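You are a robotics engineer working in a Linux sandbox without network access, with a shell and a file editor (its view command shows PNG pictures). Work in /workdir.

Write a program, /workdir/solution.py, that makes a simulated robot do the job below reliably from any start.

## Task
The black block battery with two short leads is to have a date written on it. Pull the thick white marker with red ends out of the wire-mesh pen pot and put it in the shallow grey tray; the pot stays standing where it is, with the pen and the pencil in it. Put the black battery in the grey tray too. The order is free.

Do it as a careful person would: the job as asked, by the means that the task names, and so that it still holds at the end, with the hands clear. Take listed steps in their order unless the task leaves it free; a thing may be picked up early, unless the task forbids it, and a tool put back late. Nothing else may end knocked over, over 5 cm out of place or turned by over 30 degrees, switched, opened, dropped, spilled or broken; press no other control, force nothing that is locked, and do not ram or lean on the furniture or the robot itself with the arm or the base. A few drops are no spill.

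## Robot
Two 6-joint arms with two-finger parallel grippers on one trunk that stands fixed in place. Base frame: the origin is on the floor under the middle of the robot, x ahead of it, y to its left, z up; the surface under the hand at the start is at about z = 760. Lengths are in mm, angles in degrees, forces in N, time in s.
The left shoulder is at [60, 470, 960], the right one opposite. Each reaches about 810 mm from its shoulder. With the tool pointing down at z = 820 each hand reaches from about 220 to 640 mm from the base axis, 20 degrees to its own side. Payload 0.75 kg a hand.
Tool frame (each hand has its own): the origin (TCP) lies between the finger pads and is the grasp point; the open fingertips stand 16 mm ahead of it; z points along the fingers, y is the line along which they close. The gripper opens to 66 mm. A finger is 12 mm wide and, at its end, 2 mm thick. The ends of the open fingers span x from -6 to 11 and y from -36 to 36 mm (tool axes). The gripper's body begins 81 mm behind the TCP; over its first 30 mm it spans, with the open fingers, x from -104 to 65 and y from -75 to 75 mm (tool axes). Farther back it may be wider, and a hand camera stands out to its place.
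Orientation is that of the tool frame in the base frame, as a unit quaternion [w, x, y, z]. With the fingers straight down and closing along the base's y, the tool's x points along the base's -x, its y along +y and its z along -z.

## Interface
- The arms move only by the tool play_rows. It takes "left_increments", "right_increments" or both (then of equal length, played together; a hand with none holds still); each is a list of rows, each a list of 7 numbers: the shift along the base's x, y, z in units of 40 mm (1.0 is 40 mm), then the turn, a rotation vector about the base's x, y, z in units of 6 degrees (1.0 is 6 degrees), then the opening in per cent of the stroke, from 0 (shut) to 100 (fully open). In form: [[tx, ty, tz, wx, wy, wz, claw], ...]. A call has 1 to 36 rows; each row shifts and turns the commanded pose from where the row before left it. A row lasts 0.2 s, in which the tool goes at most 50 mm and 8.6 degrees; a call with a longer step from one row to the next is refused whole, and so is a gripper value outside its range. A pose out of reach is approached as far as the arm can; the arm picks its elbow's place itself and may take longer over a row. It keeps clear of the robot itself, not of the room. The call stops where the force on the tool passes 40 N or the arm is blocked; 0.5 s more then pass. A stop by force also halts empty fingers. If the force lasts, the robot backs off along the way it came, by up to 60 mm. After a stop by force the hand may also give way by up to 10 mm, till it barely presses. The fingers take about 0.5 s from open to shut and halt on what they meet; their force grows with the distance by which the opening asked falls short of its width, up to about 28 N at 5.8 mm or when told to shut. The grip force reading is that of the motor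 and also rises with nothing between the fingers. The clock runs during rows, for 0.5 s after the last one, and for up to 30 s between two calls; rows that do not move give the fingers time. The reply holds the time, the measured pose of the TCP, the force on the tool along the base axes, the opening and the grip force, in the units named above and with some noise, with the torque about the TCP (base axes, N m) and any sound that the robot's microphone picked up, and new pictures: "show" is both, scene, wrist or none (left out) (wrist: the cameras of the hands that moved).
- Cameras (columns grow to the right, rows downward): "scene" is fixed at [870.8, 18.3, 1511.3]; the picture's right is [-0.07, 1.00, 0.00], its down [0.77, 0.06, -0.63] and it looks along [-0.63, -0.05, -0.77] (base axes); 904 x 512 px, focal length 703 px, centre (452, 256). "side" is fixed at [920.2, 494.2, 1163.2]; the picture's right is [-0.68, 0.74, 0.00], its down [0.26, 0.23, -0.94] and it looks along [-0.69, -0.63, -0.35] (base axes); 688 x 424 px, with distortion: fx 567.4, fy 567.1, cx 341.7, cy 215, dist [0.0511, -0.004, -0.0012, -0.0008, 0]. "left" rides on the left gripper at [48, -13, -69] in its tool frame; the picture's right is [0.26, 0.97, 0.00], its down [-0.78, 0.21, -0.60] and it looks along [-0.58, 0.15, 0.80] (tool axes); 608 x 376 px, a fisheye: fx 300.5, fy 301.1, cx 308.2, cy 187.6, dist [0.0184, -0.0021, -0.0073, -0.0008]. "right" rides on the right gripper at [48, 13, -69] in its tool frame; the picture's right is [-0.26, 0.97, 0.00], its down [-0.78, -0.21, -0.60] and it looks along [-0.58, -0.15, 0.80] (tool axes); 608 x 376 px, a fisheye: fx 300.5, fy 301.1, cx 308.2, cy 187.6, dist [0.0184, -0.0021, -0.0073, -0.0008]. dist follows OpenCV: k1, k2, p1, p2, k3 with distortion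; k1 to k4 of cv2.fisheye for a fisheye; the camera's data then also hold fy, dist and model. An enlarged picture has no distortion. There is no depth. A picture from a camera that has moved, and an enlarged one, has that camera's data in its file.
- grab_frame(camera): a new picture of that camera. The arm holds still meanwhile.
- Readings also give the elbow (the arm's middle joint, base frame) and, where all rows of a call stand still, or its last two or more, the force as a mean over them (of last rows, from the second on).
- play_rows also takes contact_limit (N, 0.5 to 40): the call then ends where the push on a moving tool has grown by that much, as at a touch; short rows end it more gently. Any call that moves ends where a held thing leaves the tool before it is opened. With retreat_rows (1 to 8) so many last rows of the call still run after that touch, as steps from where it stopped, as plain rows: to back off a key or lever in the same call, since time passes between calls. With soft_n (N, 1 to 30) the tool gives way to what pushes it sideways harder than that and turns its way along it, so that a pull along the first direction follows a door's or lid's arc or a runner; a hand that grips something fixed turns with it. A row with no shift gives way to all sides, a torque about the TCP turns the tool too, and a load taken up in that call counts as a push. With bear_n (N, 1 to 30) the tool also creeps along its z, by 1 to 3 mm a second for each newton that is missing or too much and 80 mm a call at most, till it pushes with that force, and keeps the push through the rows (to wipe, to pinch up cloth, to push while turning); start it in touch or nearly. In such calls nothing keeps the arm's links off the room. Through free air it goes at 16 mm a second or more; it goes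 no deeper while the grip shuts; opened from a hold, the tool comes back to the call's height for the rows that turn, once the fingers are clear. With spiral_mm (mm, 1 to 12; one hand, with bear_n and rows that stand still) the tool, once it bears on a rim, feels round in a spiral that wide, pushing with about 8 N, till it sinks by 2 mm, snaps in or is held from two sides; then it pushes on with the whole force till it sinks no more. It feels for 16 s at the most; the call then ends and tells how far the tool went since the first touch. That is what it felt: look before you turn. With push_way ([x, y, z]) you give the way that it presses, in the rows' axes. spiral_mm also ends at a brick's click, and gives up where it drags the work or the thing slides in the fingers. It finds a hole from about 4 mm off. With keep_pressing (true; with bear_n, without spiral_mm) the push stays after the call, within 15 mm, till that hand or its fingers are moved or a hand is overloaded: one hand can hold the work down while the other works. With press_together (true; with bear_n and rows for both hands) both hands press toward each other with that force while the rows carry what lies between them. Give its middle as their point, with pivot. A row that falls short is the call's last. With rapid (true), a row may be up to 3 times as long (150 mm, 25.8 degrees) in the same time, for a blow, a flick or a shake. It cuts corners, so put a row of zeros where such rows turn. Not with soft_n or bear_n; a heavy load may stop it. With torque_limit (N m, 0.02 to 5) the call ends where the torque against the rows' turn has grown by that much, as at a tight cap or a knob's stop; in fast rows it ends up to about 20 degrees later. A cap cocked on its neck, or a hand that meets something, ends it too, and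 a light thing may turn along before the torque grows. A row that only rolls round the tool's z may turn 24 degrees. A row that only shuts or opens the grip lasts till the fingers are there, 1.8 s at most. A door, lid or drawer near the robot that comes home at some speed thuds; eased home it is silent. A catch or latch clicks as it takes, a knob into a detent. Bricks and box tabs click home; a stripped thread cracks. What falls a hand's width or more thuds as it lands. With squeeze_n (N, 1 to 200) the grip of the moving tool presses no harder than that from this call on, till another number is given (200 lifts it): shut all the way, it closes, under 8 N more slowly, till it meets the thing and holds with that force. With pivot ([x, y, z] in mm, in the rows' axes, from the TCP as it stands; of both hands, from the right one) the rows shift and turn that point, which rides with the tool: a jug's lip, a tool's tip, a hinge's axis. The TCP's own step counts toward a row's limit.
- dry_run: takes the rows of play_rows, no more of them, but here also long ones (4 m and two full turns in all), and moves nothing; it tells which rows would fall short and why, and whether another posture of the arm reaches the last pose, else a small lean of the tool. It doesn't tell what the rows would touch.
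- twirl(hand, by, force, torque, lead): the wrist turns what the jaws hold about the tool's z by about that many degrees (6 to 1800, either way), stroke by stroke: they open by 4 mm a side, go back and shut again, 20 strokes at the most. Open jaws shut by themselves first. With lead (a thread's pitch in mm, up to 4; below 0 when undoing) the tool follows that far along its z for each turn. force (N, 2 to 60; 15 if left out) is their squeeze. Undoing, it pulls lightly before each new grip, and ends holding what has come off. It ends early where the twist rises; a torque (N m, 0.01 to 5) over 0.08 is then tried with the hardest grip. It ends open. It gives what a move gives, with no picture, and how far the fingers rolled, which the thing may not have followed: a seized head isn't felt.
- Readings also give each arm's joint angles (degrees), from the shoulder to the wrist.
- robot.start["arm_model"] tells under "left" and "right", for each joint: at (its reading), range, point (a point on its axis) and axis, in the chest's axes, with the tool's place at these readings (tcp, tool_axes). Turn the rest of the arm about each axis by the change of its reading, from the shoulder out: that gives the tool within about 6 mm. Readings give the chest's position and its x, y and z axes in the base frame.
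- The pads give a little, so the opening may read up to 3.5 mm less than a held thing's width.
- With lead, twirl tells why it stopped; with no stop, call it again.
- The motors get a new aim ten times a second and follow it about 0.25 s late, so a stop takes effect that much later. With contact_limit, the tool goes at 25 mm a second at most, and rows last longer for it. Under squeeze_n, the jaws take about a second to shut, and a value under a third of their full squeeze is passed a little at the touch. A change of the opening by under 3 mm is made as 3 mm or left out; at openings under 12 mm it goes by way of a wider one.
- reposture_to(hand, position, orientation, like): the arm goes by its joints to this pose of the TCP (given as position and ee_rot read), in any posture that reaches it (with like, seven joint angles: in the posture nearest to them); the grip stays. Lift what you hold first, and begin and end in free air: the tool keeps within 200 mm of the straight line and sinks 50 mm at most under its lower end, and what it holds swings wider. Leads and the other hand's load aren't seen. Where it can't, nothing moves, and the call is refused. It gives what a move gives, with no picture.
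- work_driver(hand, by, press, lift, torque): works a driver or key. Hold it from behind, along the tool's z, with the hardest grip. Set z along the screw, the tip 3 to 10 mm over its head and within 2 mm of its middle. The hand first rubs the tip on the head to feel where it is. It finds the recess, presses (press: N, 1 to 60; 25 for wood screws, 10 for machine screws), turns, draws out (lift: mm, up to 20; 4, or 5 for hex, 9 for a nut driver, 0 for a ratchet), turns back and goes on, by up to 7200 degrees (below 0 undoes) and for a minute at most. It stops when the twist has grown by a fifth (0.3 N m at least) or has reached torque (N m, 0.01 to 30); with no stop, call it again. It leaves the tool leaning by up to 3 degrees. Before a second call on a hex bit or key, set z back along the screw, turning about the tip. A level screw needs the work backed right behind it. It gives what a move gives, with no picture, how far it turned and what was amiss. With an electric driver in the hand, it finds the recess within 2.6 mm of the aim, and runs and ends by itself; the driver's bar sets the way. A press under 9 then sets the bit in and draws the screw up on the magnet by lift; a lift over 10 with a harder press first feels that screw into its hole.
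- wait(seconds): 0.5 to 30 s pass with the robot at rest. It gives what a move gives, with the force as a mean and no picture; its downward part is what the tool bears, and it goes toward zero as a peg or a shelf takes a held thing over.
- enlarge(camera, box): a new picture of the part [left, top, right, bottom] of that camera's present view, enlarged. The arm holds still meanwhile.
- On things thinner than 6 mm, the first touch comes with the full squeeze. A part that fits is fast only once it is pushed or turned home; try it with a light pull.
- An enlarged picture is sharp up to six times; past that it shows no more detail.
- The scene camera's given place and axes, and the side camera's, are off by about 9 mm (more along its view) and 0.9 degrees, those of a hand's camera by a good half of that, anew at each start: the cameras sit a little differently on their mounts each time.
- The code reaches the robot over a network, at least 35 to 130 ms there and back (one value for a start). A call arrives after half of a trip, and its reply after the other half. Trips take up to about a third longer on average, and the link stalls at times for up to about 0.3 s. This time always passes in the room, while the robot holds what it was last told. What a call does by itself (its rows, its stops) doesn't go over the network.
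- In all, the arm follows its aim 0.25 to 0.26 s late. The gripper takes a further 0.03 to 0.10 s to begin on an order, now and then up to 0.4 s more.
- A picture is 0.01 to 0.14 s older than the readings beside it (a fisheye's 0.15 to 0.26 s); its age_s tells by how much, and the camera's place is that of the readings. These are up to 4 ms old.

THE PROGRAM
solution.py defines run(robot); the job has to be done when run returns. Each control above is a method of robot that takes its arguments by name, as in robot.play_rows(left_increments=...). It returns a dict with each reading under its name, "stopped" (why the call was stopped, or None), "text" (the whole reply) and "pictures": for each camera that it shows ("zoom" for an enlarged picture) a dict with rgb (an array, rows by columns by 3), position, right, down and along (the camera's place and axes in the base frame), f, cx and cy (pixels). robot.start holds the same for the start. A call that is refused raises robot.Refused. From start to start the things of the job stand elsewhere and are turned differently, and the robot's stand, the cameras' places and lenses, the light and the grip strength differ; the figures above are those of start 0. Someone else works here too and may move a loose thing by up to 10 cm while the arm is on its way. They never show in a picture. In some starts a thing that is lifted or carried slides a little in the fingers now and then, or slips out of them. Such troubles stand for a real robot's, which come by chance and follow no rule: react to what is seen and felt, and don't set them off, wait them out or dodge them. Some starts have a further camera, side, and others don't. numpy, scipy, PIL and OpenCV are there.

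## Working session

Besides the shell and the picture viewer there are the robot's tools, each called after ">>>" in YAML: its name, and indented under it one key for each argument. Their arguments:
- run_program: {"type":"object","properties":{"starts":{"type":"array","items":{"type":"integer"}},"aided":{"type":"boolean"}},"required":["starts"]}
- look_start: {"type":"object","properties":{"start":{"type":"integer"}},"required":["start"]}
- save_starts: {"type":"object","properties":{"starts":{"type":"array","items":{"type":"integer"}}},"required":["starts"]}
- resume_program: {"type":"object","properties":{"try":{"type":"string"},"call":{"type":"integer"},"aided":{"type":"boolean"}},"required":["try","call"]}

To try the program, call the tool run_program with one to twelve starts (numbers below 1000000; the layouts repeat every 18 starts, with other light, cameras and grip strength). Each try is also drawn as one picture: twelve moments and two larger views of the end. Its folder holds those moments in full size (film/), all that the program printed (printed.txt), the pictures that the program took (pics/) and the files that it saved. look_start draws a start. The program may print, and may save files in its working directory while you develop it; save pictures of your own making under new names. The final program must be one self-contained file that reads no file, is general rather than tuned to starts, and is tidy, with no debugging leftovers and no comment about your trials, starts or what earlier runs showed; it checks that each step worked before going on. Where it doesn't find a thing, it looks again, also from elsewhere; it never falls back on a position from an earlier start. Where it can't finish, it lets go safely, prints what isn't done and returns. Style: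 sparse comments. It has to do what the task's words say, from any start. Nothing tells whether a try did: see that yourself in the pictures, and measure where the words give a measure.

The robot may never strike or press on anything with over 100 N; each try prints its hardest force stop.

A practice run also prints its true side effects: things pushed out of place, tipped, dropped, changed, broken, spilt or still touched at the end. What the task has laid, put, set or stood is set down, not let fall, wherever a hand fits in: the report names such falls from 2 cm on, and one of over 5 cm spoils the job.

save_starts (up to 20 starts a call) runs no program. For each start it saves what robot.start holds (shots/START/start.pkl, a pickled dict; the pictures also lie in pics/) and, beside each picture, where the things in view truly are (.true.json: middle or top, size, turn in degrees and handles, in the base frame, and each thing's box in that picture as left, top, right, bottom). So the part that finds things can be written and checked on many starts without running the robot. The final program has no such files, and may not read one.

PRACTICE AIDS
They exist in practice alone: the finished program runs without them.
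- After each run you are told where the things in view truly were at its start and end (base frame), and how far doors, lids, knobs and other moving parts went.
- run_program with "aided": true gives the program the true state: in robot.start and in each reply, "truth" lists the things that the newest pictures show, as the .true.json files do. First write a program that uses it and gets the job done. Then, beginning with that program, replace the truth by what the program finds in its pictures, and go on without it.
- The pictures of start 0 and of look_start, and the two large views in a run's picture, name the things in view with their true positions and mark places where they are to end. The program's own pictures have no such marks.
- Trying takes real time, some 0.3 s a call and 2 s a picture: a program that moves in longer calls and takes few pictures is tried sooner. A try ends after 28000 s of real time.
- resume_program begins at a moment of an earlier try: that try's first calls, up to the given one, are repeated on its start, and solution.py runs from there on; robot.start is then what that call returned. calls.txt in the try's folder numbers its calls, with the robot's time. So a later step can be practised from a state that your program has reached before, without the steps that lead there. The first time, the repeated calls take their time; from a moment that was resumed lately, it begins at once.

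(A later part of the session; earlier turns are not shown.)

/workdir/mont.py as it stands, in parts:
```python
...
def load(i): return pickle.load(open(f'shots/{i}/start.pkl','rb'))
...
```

View /workdir/v/scene0.png

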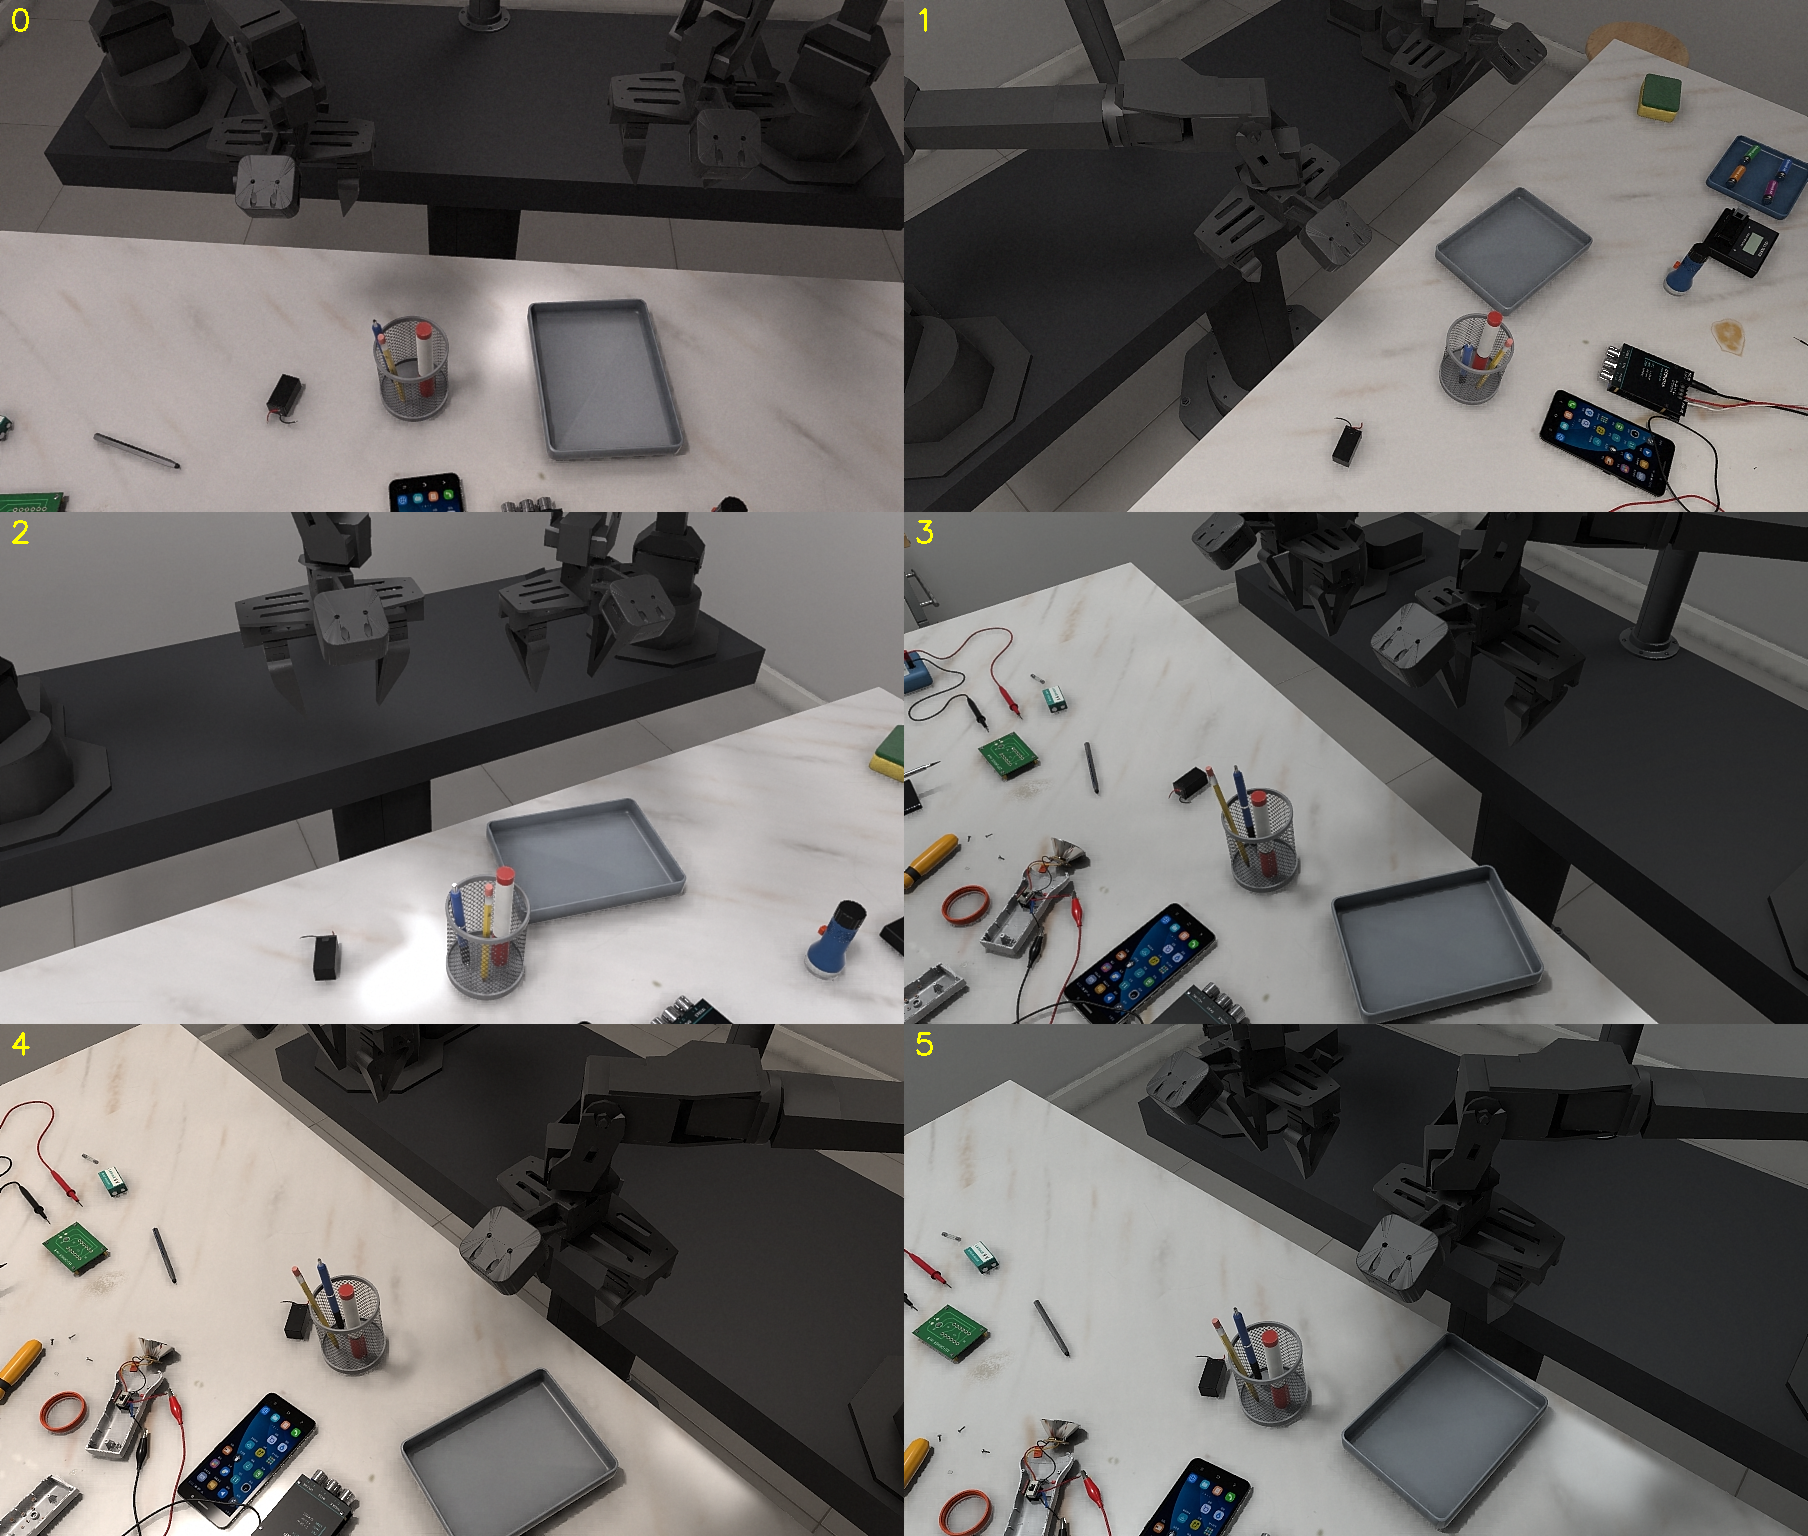

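View /workdir/v/scene1.png

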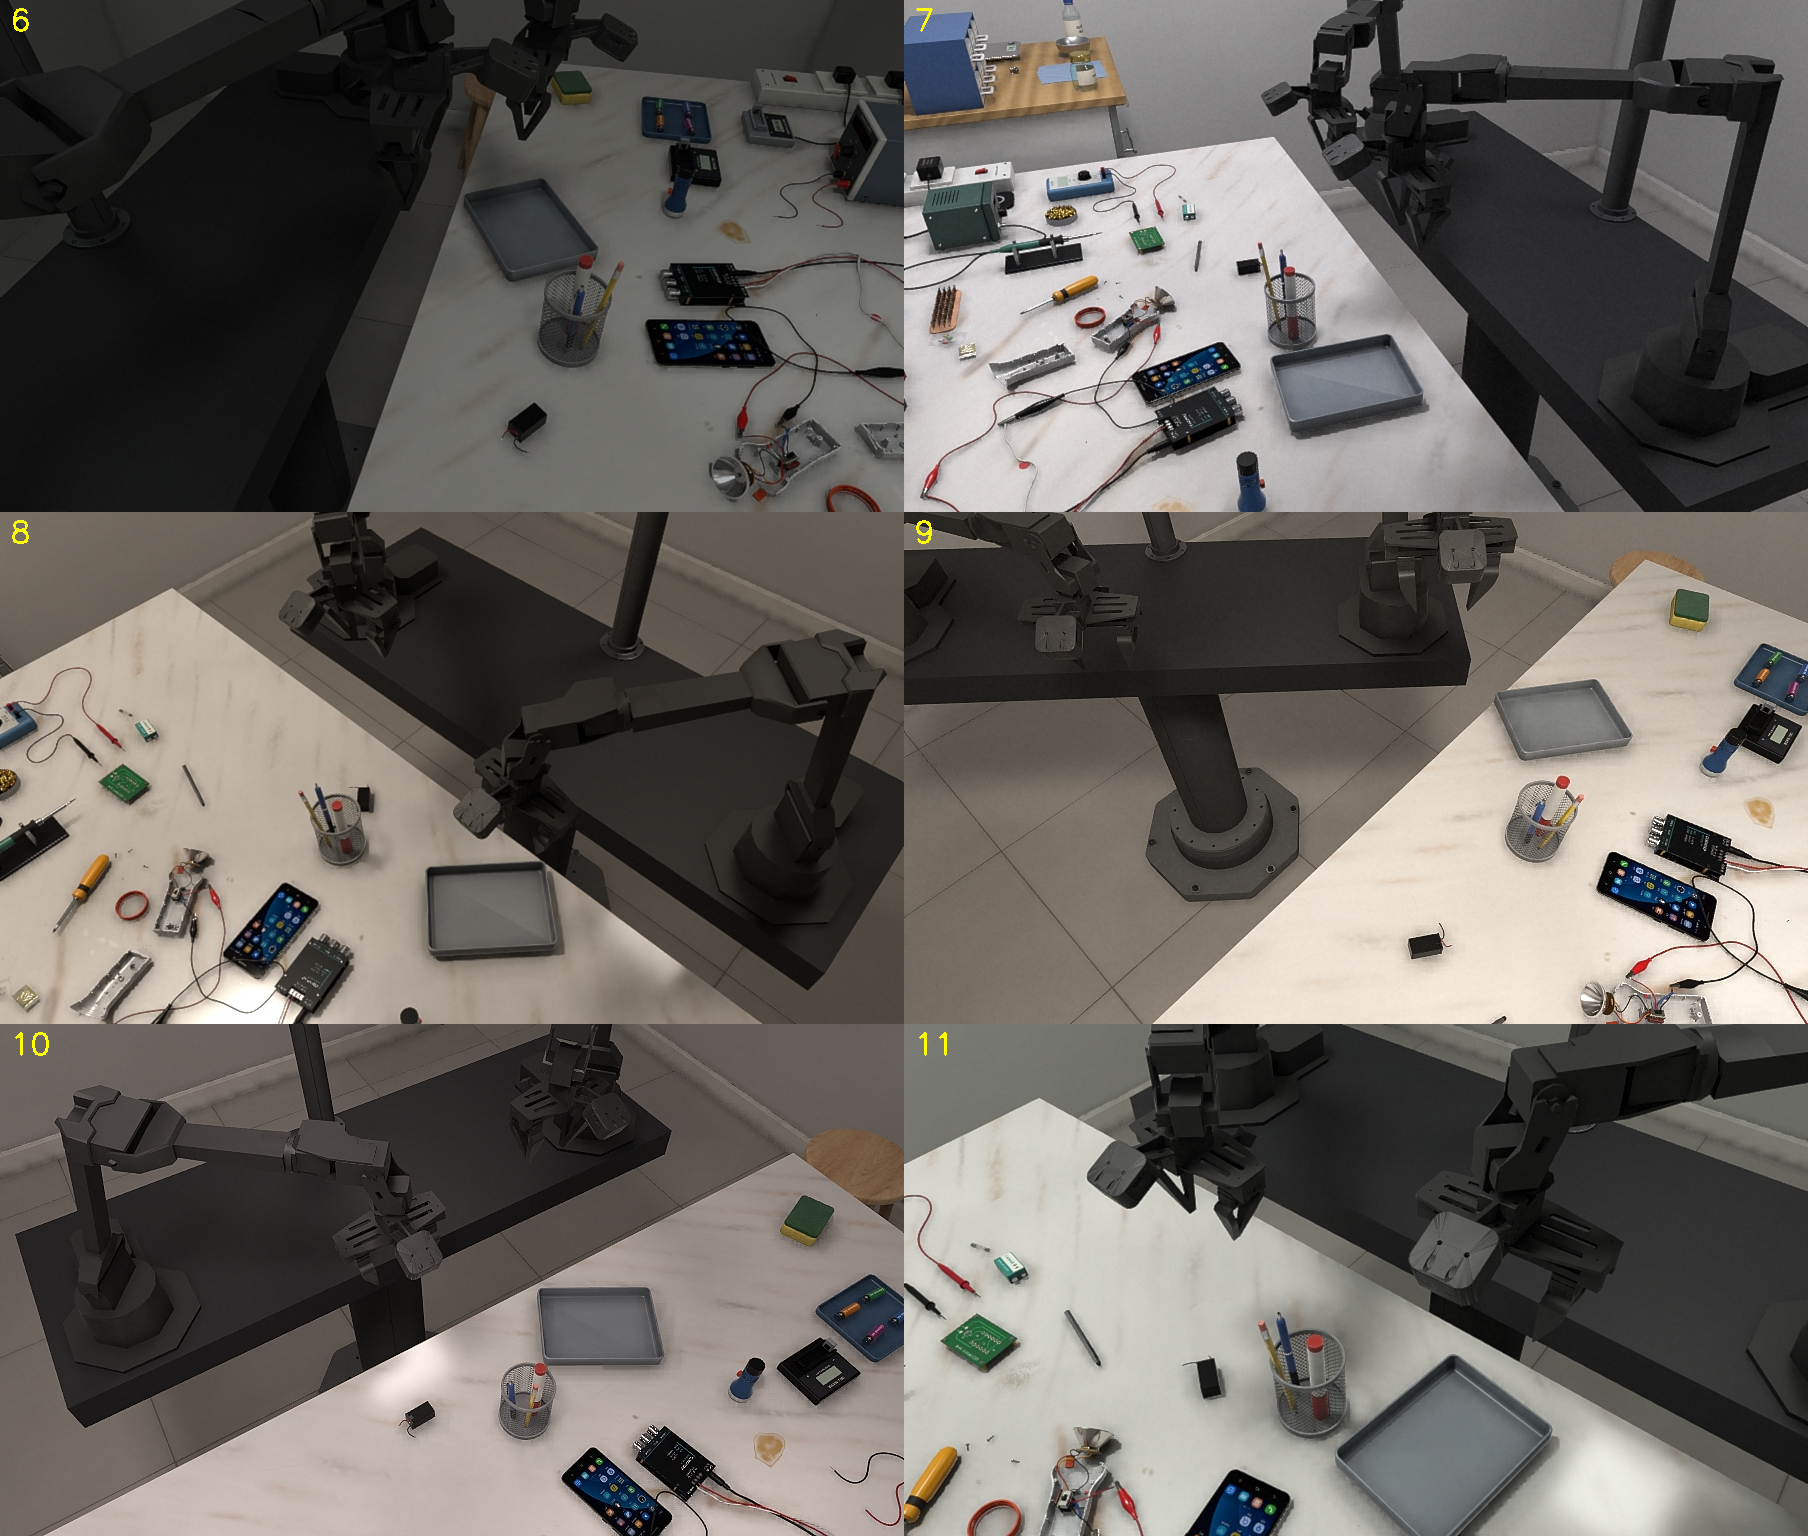

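View /workdir/v/scene2.png

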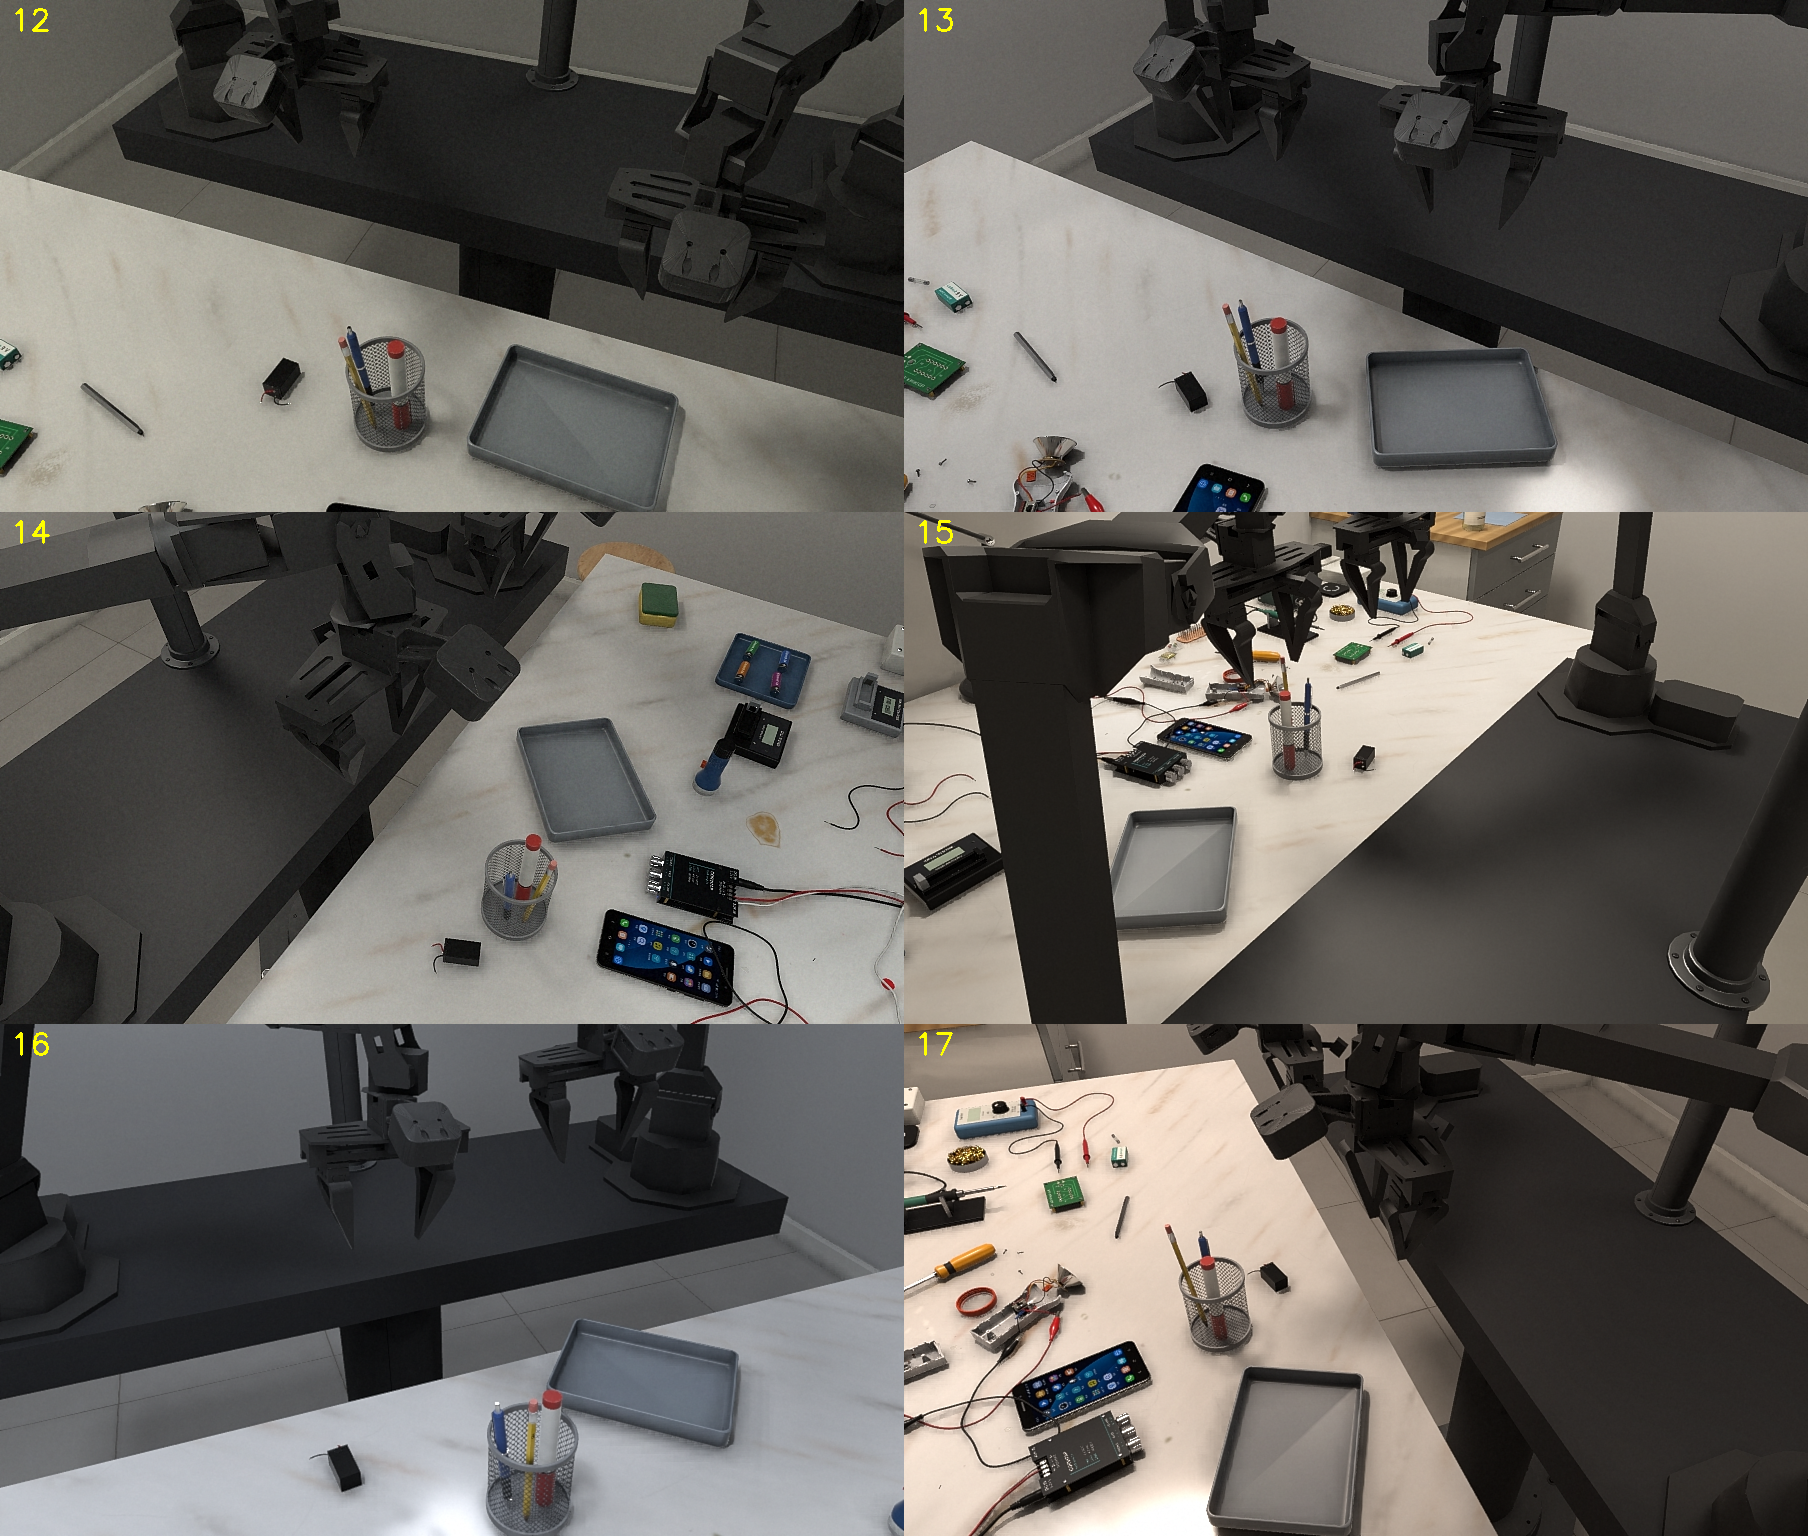

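```bash
cd /workdir; cat > tr.py <<'E'
import json,glob,pickle,sys
def truth(i):
    T={}
    for f in sorted(glob.glob(f'shots/{i}/pics/*.true.json')):
        for t in json.load(open(f))['things']:
            if 'centre' in t: T.setdefault(t['name'],t)
    return T
if __name__=='__main__':
  for i in map(int,sys.argv[1:]):
    T=truth(i); s=pickle.load(open(f'shots/{i}/start.pkl','rb'))
    print(i,list(s['pictures']),s['left_position'],s['right_position'],s['chest position'],s['pictures']['scene']['position'],s['pictures']['scene']['f'])
    for n in ['marker pen','pen','pencil','pen pot','torch battery','parts tray']:
        t=T.get(n)
        print('   ',n,t and (t['centre'],t['size'],t['yaw'],t['tilt'],t['foot_top_z']))
E
python3 tr.py $(seq 0 17)
```

```text
0 ['scene', 'right', 'left', 'side'] [366.1, 202.3, 1032.6] [385.3, -161.4, 981.6] [0.1, -0.3, 960.1] [ 870.8   18.3 1511.3] 703.4
    marker pen ([472.0, -33.0, 831.0], [135.0, 20.0, 18.0], 17.0, 90, [764.0, 899.0])
    pen ([469.0, -78.0, 835.0], [142.0, 12.0, 10.0], 92.0, 97, [763.0, 906.0])
    pencil ([498.0, -66.0, 849.0], [172.0, 8.0, 8.0], 151.0, 96, [763.0, 935.0])
    pen pot ([470.0, -50.0, 809.0], [80.0, 80.0, 98.0], -90.0, 0, [760.0, 858.0])
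    torch battery ([502.0, -193.0, 770.0], [58.0, 41.0, 20.0], -13.0, 0, [760.0, 780.0])
    parts tray ([439.0, 168.0, 772.0], [200.0, 150.0, 25.0], 7.0, 0, [760.0, 785.0])
1 ['scene', 'right', 'left', 'side'] [325.7, 138.7, 1027.8] [329.2, -130.8, 997.2] [0.0, 0.1, 960.1] [ 643.5 -364.  1510. ] 601.9
    marker pen ([522.0, 17.0, 831.0], [135.0, 20.0, 18.0], 17.0, 90, [764.0, 899.0])
    pen ([519.0, -28.0, 835.0], [142.0, 12.0, 10.0], 92.0, 97, [763.0, 906.0])
    pencil ([548.0, -16.0, 849.0], [172.0, 8.0, 8.0], 151.0, 96, [763.0, 935.0])
    pen pot ([520.0, 0.0, 809.0], [80.0, 80.0, 98.0], -90.0, 0, [760.0, 858.0])
    torch battery ([449.0, -176.0, 770.0], [58.0, 41.0, 20.0], 107.0, 0, [760.0, 780.0])
    parts tray ([451.0, 217.0, 772.0], [200.0, 150.0, 25.0], -99.0, 0, [760.0, 785.0])
2 ['scene', 'right', 'left', 'side'] [341.4, 95.2, 1009.2] [328.5, -133.0, 1033.7] [-0.1, -0.1, 960.0] [ 847.3 -265.4 1366.6] 690.4
    marker pen ([472.0, -34.0, 831.0], [135.0, 20.0, 18.0], 17.0, 90, [764.0, 899.0])
    pen ([469.0, -78.0, 835.0], [142.0, 12.0, 10.0], 92.0, 97, [763.0, 906.0])
    pencil ([498.0, -66.0, 849.0], [172.0, 8.0, 8.0], 151.0, 96, [763.0, 935.0])
    pen pot ([470.0, -50.0, 809.0], [80.0, 80.0, 98.0], -90.0, 0, [760.0, 858.0])
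    torch battery ([385.0, -205.0, 770.0], [58.0, 41.0, 20.0], 159.0, 0, [760.0, 780.0])
    parts tray ([389.0, 122.0, 772.0], [200.0, 150.0, 25.0], -102.0, 0, [760.0, 785.0])
3 ['scene', 'right', 'left', 'side'] [327.0, 137.4, 1049.3] [332.9, -120.1, 1033.3] [0.3, -0.2, 960.2] [ 714.7  457.5 1456.7] 703.4
    marker pen ([472.0, -33.0, 831.0], [135.0, 20.0, 18.0], 17.0, 90, [764.0, 899.0])
    pen ([469.0, -78.0, 835.0], [142.0, 12.0, 10.0], 92.0, 97, [763.0, 906.0])
    pencil ([498.0, -66.0, 849.0], [172.0, 8.0, 8.0], 151.0, 96, [763.0, 935.0])
    pen pot ([470.0, -50.0, 809.0], [80.0, 80.0, 98.0], -90.0, 0, [760.0, 858.0])
    torch battery ([482.0, -218.0, 770.0], [58.0, 41.0, 20.0], 14.0, 0, [760.0, 780.0])
    parts tray ([383.0, 161.0, 772.0], [200.0, 150.0, 25.0], -23.0, 0, [760.0, 785.0])
4 ['scene', 'right', 'left', 'side'] [325.6, 140.4, 1029.3] [315.2, -160.6, 1089.8] [0.1, 0.1, 960.1] [ 651.9  340.5 1528.6] 703.4
    marker pen ([422.0, -83.0, 831.0], [135.0, 20.0, 18.0], 17.0, 90, [764.0, 899.0])
    pen ([419.0, -128.0, 835.0], [142.0, 12.0, 10.0], 92.0, 97, [763.0, 906.0])
    pencil ([448.0, -116.0, 849.0], [172.0, 8.0, 8.0], 151.0, 96, [763.0, 935.0])
    pen pot ([420.0, -100.0, 809.0], [80.0, 80.0, 98.0], -90.0, 0, [760.0, 858.0])
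    torch battery ([452.0, -188.0, 770.0], [58.0, 41.0, 20.0], -140.0, 0, [760.0, 780.0])
    parts tray ([391.0, 143.0, 772.0], [200.0, 150.0, 25.0], 167.0, 0, [760.0, 785.0])
5 ['scene', 'right', 'left', 'side'] [344.4, 84.1, 1018.8] [321.0, -149.7, 1045.6] [0.0, -0.2, 960.1] [ 708.6  264.9 1484.1] 703.4
    marker pen ([422.0, -83.0, 831.0], [135.0, 20.0, 18.0], 17.0, 90, [764.0, 899.0])
    pen ([419.0, -128.0, 835.0], [142.0, 12.0, 10.0], 92.0, 97, [763.0, 906.0])
    pencil ([448.0, -116.0, 849.0], [172.0, 8.0, 8.0], 151.0, 96, [763.0, 935.0])
    pen pot ([420.0, -100.0, 809.0], [80.0, 80.0, 98.0], -90.0, 0, [760.0, 858.0])
    torch battery ([446.0, -185.0, 770.0], [58.0, 41.0, 20.0], -150.0, 0, [760.0, 780.0])
    parts tray ([331.0, 86.0, 772.0], [200.0, 150.0, 25.0], 174.0, 0, [760.0, 785.0])
6 ['scene', 'right', 'left', 'side'] [376.8, 182.0, 985.0] [284.0, -58.6, 1042.4] [0.1, -0.0, 960.0] [ 430.5 -538.9 1393.2] 598.5
    marker pen ([472.0, 16.0, 831.0], [135.0, 20.0, 18.0], 17.0, 90, [764.0, 899.0])
    pen ([469.0, -28.0, 835.0], [142.0, 12.0, 10.0], 92.0, 97, [763.0, 906.0])
    pencil ([498.0, -16.0, 849.0], [172.0, 8.0, 8.0], 151.0, 96, [763.0, 935.0])
    pen pot ([470.0, 0.0, 809.0], [80.0, 80.0, 98.0], -90.0, 0, [760.0, 858.0])
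    torch battery ([435.0, -149.0, 770.0], [58.0, 41.0, 20.0], -129.0, 0, [760.0, 780.0])
    parts tray ([387.0, 215.0, 772.0], [200.0, 150.0, 25.0], -58.0, 0, [760.0, 785.0])
7 ['scene', 'right', 'left', 'side'] [351.2, 227.6, 1029.9] [343.5, -85.8, 1001.9] [0.1, -0.1, 959.9] [ 708.9  939.  1480.1] 703.4
    marker pen ([472.0, 66.0, 831.0], [135.0, 20.0, 18.0], 17.0, 90, [764.0, 899.0])
    pen ([469.0, 22.0, 835.0], [142.0, 12.0, 10.0], 92.0, 97, [763.0, 906.0])
    pencil ([498.0, 34.0, 849.0], [172.0, 8.0, 8.0], 151.0, 96, [763.0, 935.0])
    pen pot ([470.0, 50.0, 809.0], [80.0, 80.0, 98.0], -90.0, 0, [760.0, 858.0])
    torch battery ([481.0, -175.0, 770.0], [58.0, 41.0, 20.0], 175.0, 0, [760.0, 780.0])
    parts tray ([434.0, 201.0, 772.0], [200.0, 150.0, 25.0], 176.0, 0, [760.0, 785.0])
8 ['scene', 'right', 'left', 'side'] [368.2, 198.0, 986.3] [317.0, -159.6, 1079.9] [0.2, -0.2, 960.0] [ 825.4  486.6 1791.6] 703.4
    marker pen ([472.0, -84.0, 831.0], [135.0, 20.0, 18.0], 17.0, 90, [764.0, 899.0])
    pen ([469.0, -128.0, 835.0], [142.0, 12.0, 10.0], 92.0, 97, [763.0, 906.0])
    pencil ([498.0, -116.0, 849.0], [172.0, 8.0, 8.0], 151.0, 96, [763.0, 935.0])
    pen pot ([470.0, -100.0, 809.0], [80.0, 80.0, 98.0], -90.0, 0, [760.0, 858.0])
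    torch battery ([383.0, -154.0, 770.0], [58.0, 41.0, 20.0], -136.0, 0, [760.0, 780.0])
    parts tray ([393.0, 167.0, 772.0], [200.0, 150.0, 25.0], 136.0, 0, [760.0, 785.0])
9 ['scene', 'right', 'left', 'side'] [334.5, 499.9, 1072.6] [288.5, 20.9, 958.1] [0.1, -0.0, 960.0] [ 947.9  365.4 1520.8] 569.6
    marker pen ([499.0, 664.0, 831.0], [135.0, 20.0, 18.0], 62.0, 90, [764.0, 899.0])
    pen ([528.0, 630.0, 835.0], [142.0, 12.0, 10.0], 137.0, 97, [763.0, 906.0])
    pencil ([540.0, 659.0, 849.0], [172.0, 8.0, 8.0], -164.0, 96, [763.0, 935.0])
    pen pot ([509.0, 651.0, 809.0], [80.0, 80.0, 98.0], -45.0, 0, [760.0, 858.0])
    torch battery ([661.0, 472.0, 770.0], [58.0, 41.0, 20.0], 98.0, 0, [760.0, 780.0])
    parts tray ([272.0, 757.0, 772.0], [200.0, 150.0, 25.0], 97.0, 0, [760.0, 785.0])
10 ['scene', 'right', 'left', 'side'] [309.7, 172.5, 1080.7] [335.1, -114.7, 1004.7] [-0.1, 0.1, 960.1] [ 930.1 -363.8 1778.1] 703.4
    marker pen ([522.0, 17.0, 831.0], [135.0, 20.0, 18.0], 17.0, 90, [764.0, 899.0])
    pen ([519.0, -28.0, 835.0], [142.0, 12.0, 10.0], 92.0, 97, [763.0, 906.0])
    pencil ([548.0, -16.0, 849.0], [172.0, 8.0, 8.0], 151.0, 96, [763.0, 935.0])
    pen pot ([520.0, 0.0, 809.0], [80.0, 80.0, 98.0], -90.0, 0, [760.0, 858.0])
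    torch battery ([445.0, -150.0, 770.0], [58.0, 41.0, 20.0], -88.0, 0, [760.0, 780.0])
    parts tray ([449.0, 204.0, 772.0], [200.0, 150.0, 25.0], -122.0, 0, [760.0, 785.0])
11 ['scene', 'right', 'left', 'side'] [374.6, 186.6, 1022.1] [390.8, -148.0, 959.1] [0.1, -0.2, 960.1] [ 770.   333.3 1458. ] 703.4
    marker pen ([422.0, 17.0, 831.0], [135.0, 20.0, 18.0], 17.0, 90, [764.0, 899.0])
    pen ([419.0, -28.0, 835.0], [142.0, 12.0, 10.0], 92.0, 97, [763.0, 906.0])
    pencil ([448.0, -16.0, 849.0], [172.0, 8.0, 8.0], 151.0, 96, [763.0, 935.0])
    pen pot ([420.0, 0.0, 809.0], [80.0, 80.0, 98.0], -90.0, 0, [760.0, 858.0])
    torch battery ([471.0, -134.0, 770.0], [58.0, 41.0, 20.0], -126.0, 0, [760.0, 780.0])
    parts tray ([374.0, 152.0, 772.0], [200.0, 150.0, 25.0], 172.0, 0, [760.0, 785.0])
12 ['scene', 'right', 'left', 'side'] [424.4, 265.1, 1015.7] [337.7, -108.2, 1023.9] [0.0, 0.1, 960.1] [ 874.3  230.4 1440.4] 703.4
    marker pen ([472.0, 16.0, 831.0], [135.0, 20.0, 18.0], 17.0, 90, [764.0, 899.0])
    pen ([469.0, -28.0, 835.0], [142.0, 12.0, 10.0], 92.0, 97, [763.0, 906.0])
    pencil ([498.0, -16.0, 849.0], [172.0, 8.0, 8.0], 151.0, 96, [763.0, 935.0])
    pen pot ([470.0, 0.0, 809.0], [80.0, 80.0, 98.0], -90.0, 0, [760.0, 858.0])
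    torch battery ([477.0, -130.0, 770.0], [58.0, 41.0, 20.0], -4.0, 0, [760.0, 780.0])
    parts tray ([411.0, 194.0, 772.0], [200.0, 150.0, 25.0], -92.0, 0, [760.0, 785.0])
13 ['scene', 'right', 'left', 'side'] [332.7, 120.7, 1053.1] [331.1, -125.8, 1044.9] [-0.1, 0.1, 960.2] [ 831.6  315.9 1422.8] 703.4
    marker pen ([422.0, -33.0, 831.0], [135.0, 20.0, 18.0], 17.0, 90, [764.0, 899.0])
    pen ([419.0, -78.0, 835.0], [142.0, 12.0, 10.0], 92.0, 97, [763.0, 906.0])
    pencil ([448.0, -66.0, 849.0], [172.0, 8.0, 8.0], 151.0, 96, [763.0, 935.0])
    pen pot ([420.0, -50.0, 809.0], [80.0, 80.0, 98.0], -90.0, 0, [760.0, 858.0])
    torch battery ([472.0, -151.0, 770.0], [58.0, 41.0, 20.0], -115.0, 0, [760.0, 780.0])
    parts tray ([326.0, 136.0, 772.0], [200.0, 150.0, 25.0], 123.0, 0, [760.0, 785.0])
14 ['scene', 'right', 'left', 'side'] [266.8, 115.4, 1066.0] [302.1, -185.2, 1079.0] [0.0, -0.1, 959.9] [ 533.5 -462.1 1460.6] 610.2
    marker pen ([422.0, -83.0, 831.0], [135.0, 20.0, 18.0], 17.0, 90, [764.0, 899.0])
    pen ([419.0, -128.0, 835.0], [142.0, 12.0, 10.0], 92.0, 97, [763.0, 906.0])
    pencil ([448.0, -116.0, 849.0], [172.0, 8.0, 8.0], 151.0, 96, [763.0, 935.0])
    pen pot ([420.0, -100.0, 809.0], [80.0, 80.0, 98.0], -90.0, 0, [760.0, 858.0])
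    torch battery ([390.0, -196.0, 770.0], [58.0, 41.0, 20.0], -157.0, 0, [760.0, 780.0])
    parts tray ([410.0, 135.0, 772.0], [200.0, 150.0, 25.0], -50.0, 0, [760.0, 785.0])
15 ['scene', 'right', 'left', 'side'] [274.9, 91.8, 1060.9] [265.1, -117.0, 1067.4] [-0.0, 0.0, 960.1] [-136.8  509.1 1321.4] 628.6
    marker pen ([422.0, -83.0, 831.0], [135.0, 20.0, 18.0], 17.0, 90, [764.0, 899.0])
    pen ([419.0, -128.0, 835.0], [142.0, 12.0, 10.0], 92.0, 97, [763.0, 906.0])
    pencil ([448.0, -116.0, 849.0], [172.0, 8.0, 8.0], 151.0, 96, [763.0, 935.0])
    pen pot ([420.0, -100.0, 809.0], [80.0, 80.0, 98.0], -90.0, 0, [760.0, 858.0])
    torch battery ([329.0, -168.0, 770.0], [58.0, 41.0, 20.0], 105.0, 0, [760.0, 780.0])
    parts tray ([390.0, 178.0, 772.0], [200.0, 150.0, 25.0], -48.0, 0, [760.0, 785.0])
16 ['scene', 'right', 'left', 'side'] [319.2, 153.8, 1040.9] [343.7, -81.9, 997.0] [0.1, 0.0, 960.0] [ 926.3 -217.5 1312.8] 703.4
    marker pen ([522.0, 16.0, 831.0], [135.0, 20.0, 18.0], 17.0, 90, [764.0, 899.0])
    pen ([519.0, -28.0, 835.0], [142.0, 12.0, 10.0], 92.0, 97, [763.0, 906.0])
    pencil ([548.0, -16.0, 849.0], [172.0, 8.0, 8.0], 151.0, 96, [763.0, 935.0])
    pen pot ([520.0, 0.0, 809.0], [80.0, 80.0, 98.0], -90.0, 0, [760.0, 858.0])
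    torch battery ([411.0, -168.0, 770.0], [58.0, 41.0, 20.0], -174.0, 0, [760.0, 780.0])
    parts tray ([406.0, 203.0, 772.0], [200.0, 150.0, 25.0], -132.0, 0, [760.0, 785.0])
17 ['scene', 'right', 'left', 'side'] [322.9, 146.6, 1046.2] [325.6, -138.2, 1015.3] [-0.1, 0.1, 960.2] [ 528.2  582.3 1408.2] 637.0
    marker pen ([472.0, -34.0, 831.0], [135.0, 20.0, 18.0], 17.0, 90, [764.0, 899.0])
    pen ([469.0, -78.0, 835.0], [142.0, 12.0, 10.0], 92.0, 97, [763.0, 906.0])
    pencil ([498.0, -66.0, 849.0], [172.0, 8.0, 8.0], 151.0, 96, [763.0, 935.0])
    pen pot ([470.0, -50.0, 809.0], [80.0, 80.0, 98.0], -90.0, 0, [760.0, 858.0])
    torch battery ([387.0, -124.0, 770.0], [58.0, 41.0, 20.0], -73.0, 0, [760.0, 780.0])
    parts tray ([432.0, 163.0, 772.0], [200.0, 150.0, 25.0], -115.0, 0, [760.0, 785.0])
```

>>> save_starts:
  starts: [18,19,20,21,22,23,24,25,26,27,28,29,30,31,32,33,34,35,45,63]

```text
shots/18: start.pkl, pics/000_scene.true.json, pics/000_right.true.json, pics/000_left.true.json, pics/000_side.true.json
shots/19: start.pkl, pics/000_scene.true.json, pics/000_right.true.json, pics/000_left.true.json, pics/000_side.true.json
shots/20: start.pkl, pics/000_scene.true.json, pics/000_right.true.json, pics/000_left.true.json, pics/000_side.true.json
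shots/21: start.pkl, pics/000_scene.true.json, pics/000_right.true.json, pics/000_left.true.json, pics/000_side.true.json
shots/22: start.pkl, pics/000_scene.true.json, pics/000_right.true.json, pics/000_left.true.json, pics/000_side.true.json
shots/23: start.pkl, pics/000_scene.true.json, pics/000_right.true.json, pics/000_left.true.json, pics/000_side.true.json
shots/24: start.pkl, pics/000_scene.true.json, pics/000_right.true.json, pics/000_left.true.json, pics/000_side.true.json
shots/25: start.pkl, pics/000_scene.true.json, pics/000_right.true.json, pics/000_left.true.json, pics/000_side.true.json
shots/26: start.pkl, pics/000_scene.true.json, pics/000_right.true.json, pics/000_left.true.json, pics/000_side.true.json
shots/27: start.pkl, pics/000_scene.true.json, pics/000_right.true.json, pics/000_left.true.json, pics/000_side.true.json
shots/28: start.pkl, pics/000_scene.true.json, pics/000_right.true.json, pics/000_left.true.json, pics/000_side.true.json
shots/29: start.pkl, pics/000_scene.true.json, pics/000_right.true.json, pics/000_left.true.json, pics/000_side.true.json
shots/30: start.pkl, pics/000_scene.true.json, pics/000_right.true.json, pics/000_left.true.json, pics/000_side.true.json
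shots/31: start.pkl, pics/000_scene.true.json, pics/000_right.true.json, pics/000_left.true.json, pics/000_side.true.json
shots/32: start.pkl, pics/000_scene.true.json, pics/000_right.true.json, pics/000_left.true.json, pics/000_side.true.json
shots/33: start.pkl, pics/000_scene.true.json, pics/000_right.true.json, pics/000_left.true.json, pics/000_side.true.json
shots/34: start.pkl, pics/000_scene.true.json, pics/000_right.true.json, pics/000_left.true.json, pics/000_side.true.json
shots/35: start.pkl, pics/000_scene.true.json, pics/000_right.true.json, pics/000_left.true.json, pics/000_side.true.json
shots/45: start.pkl, pics/000_scene.true.json, pics/000_right.true.json, pics/000_left.true.json, pics/000_side.true.json
shots/63: start.pkl, pics/000_scene.true.json, pics/000_right.true.json, pics/000_left.true.json, pics/000_side.true.json
```

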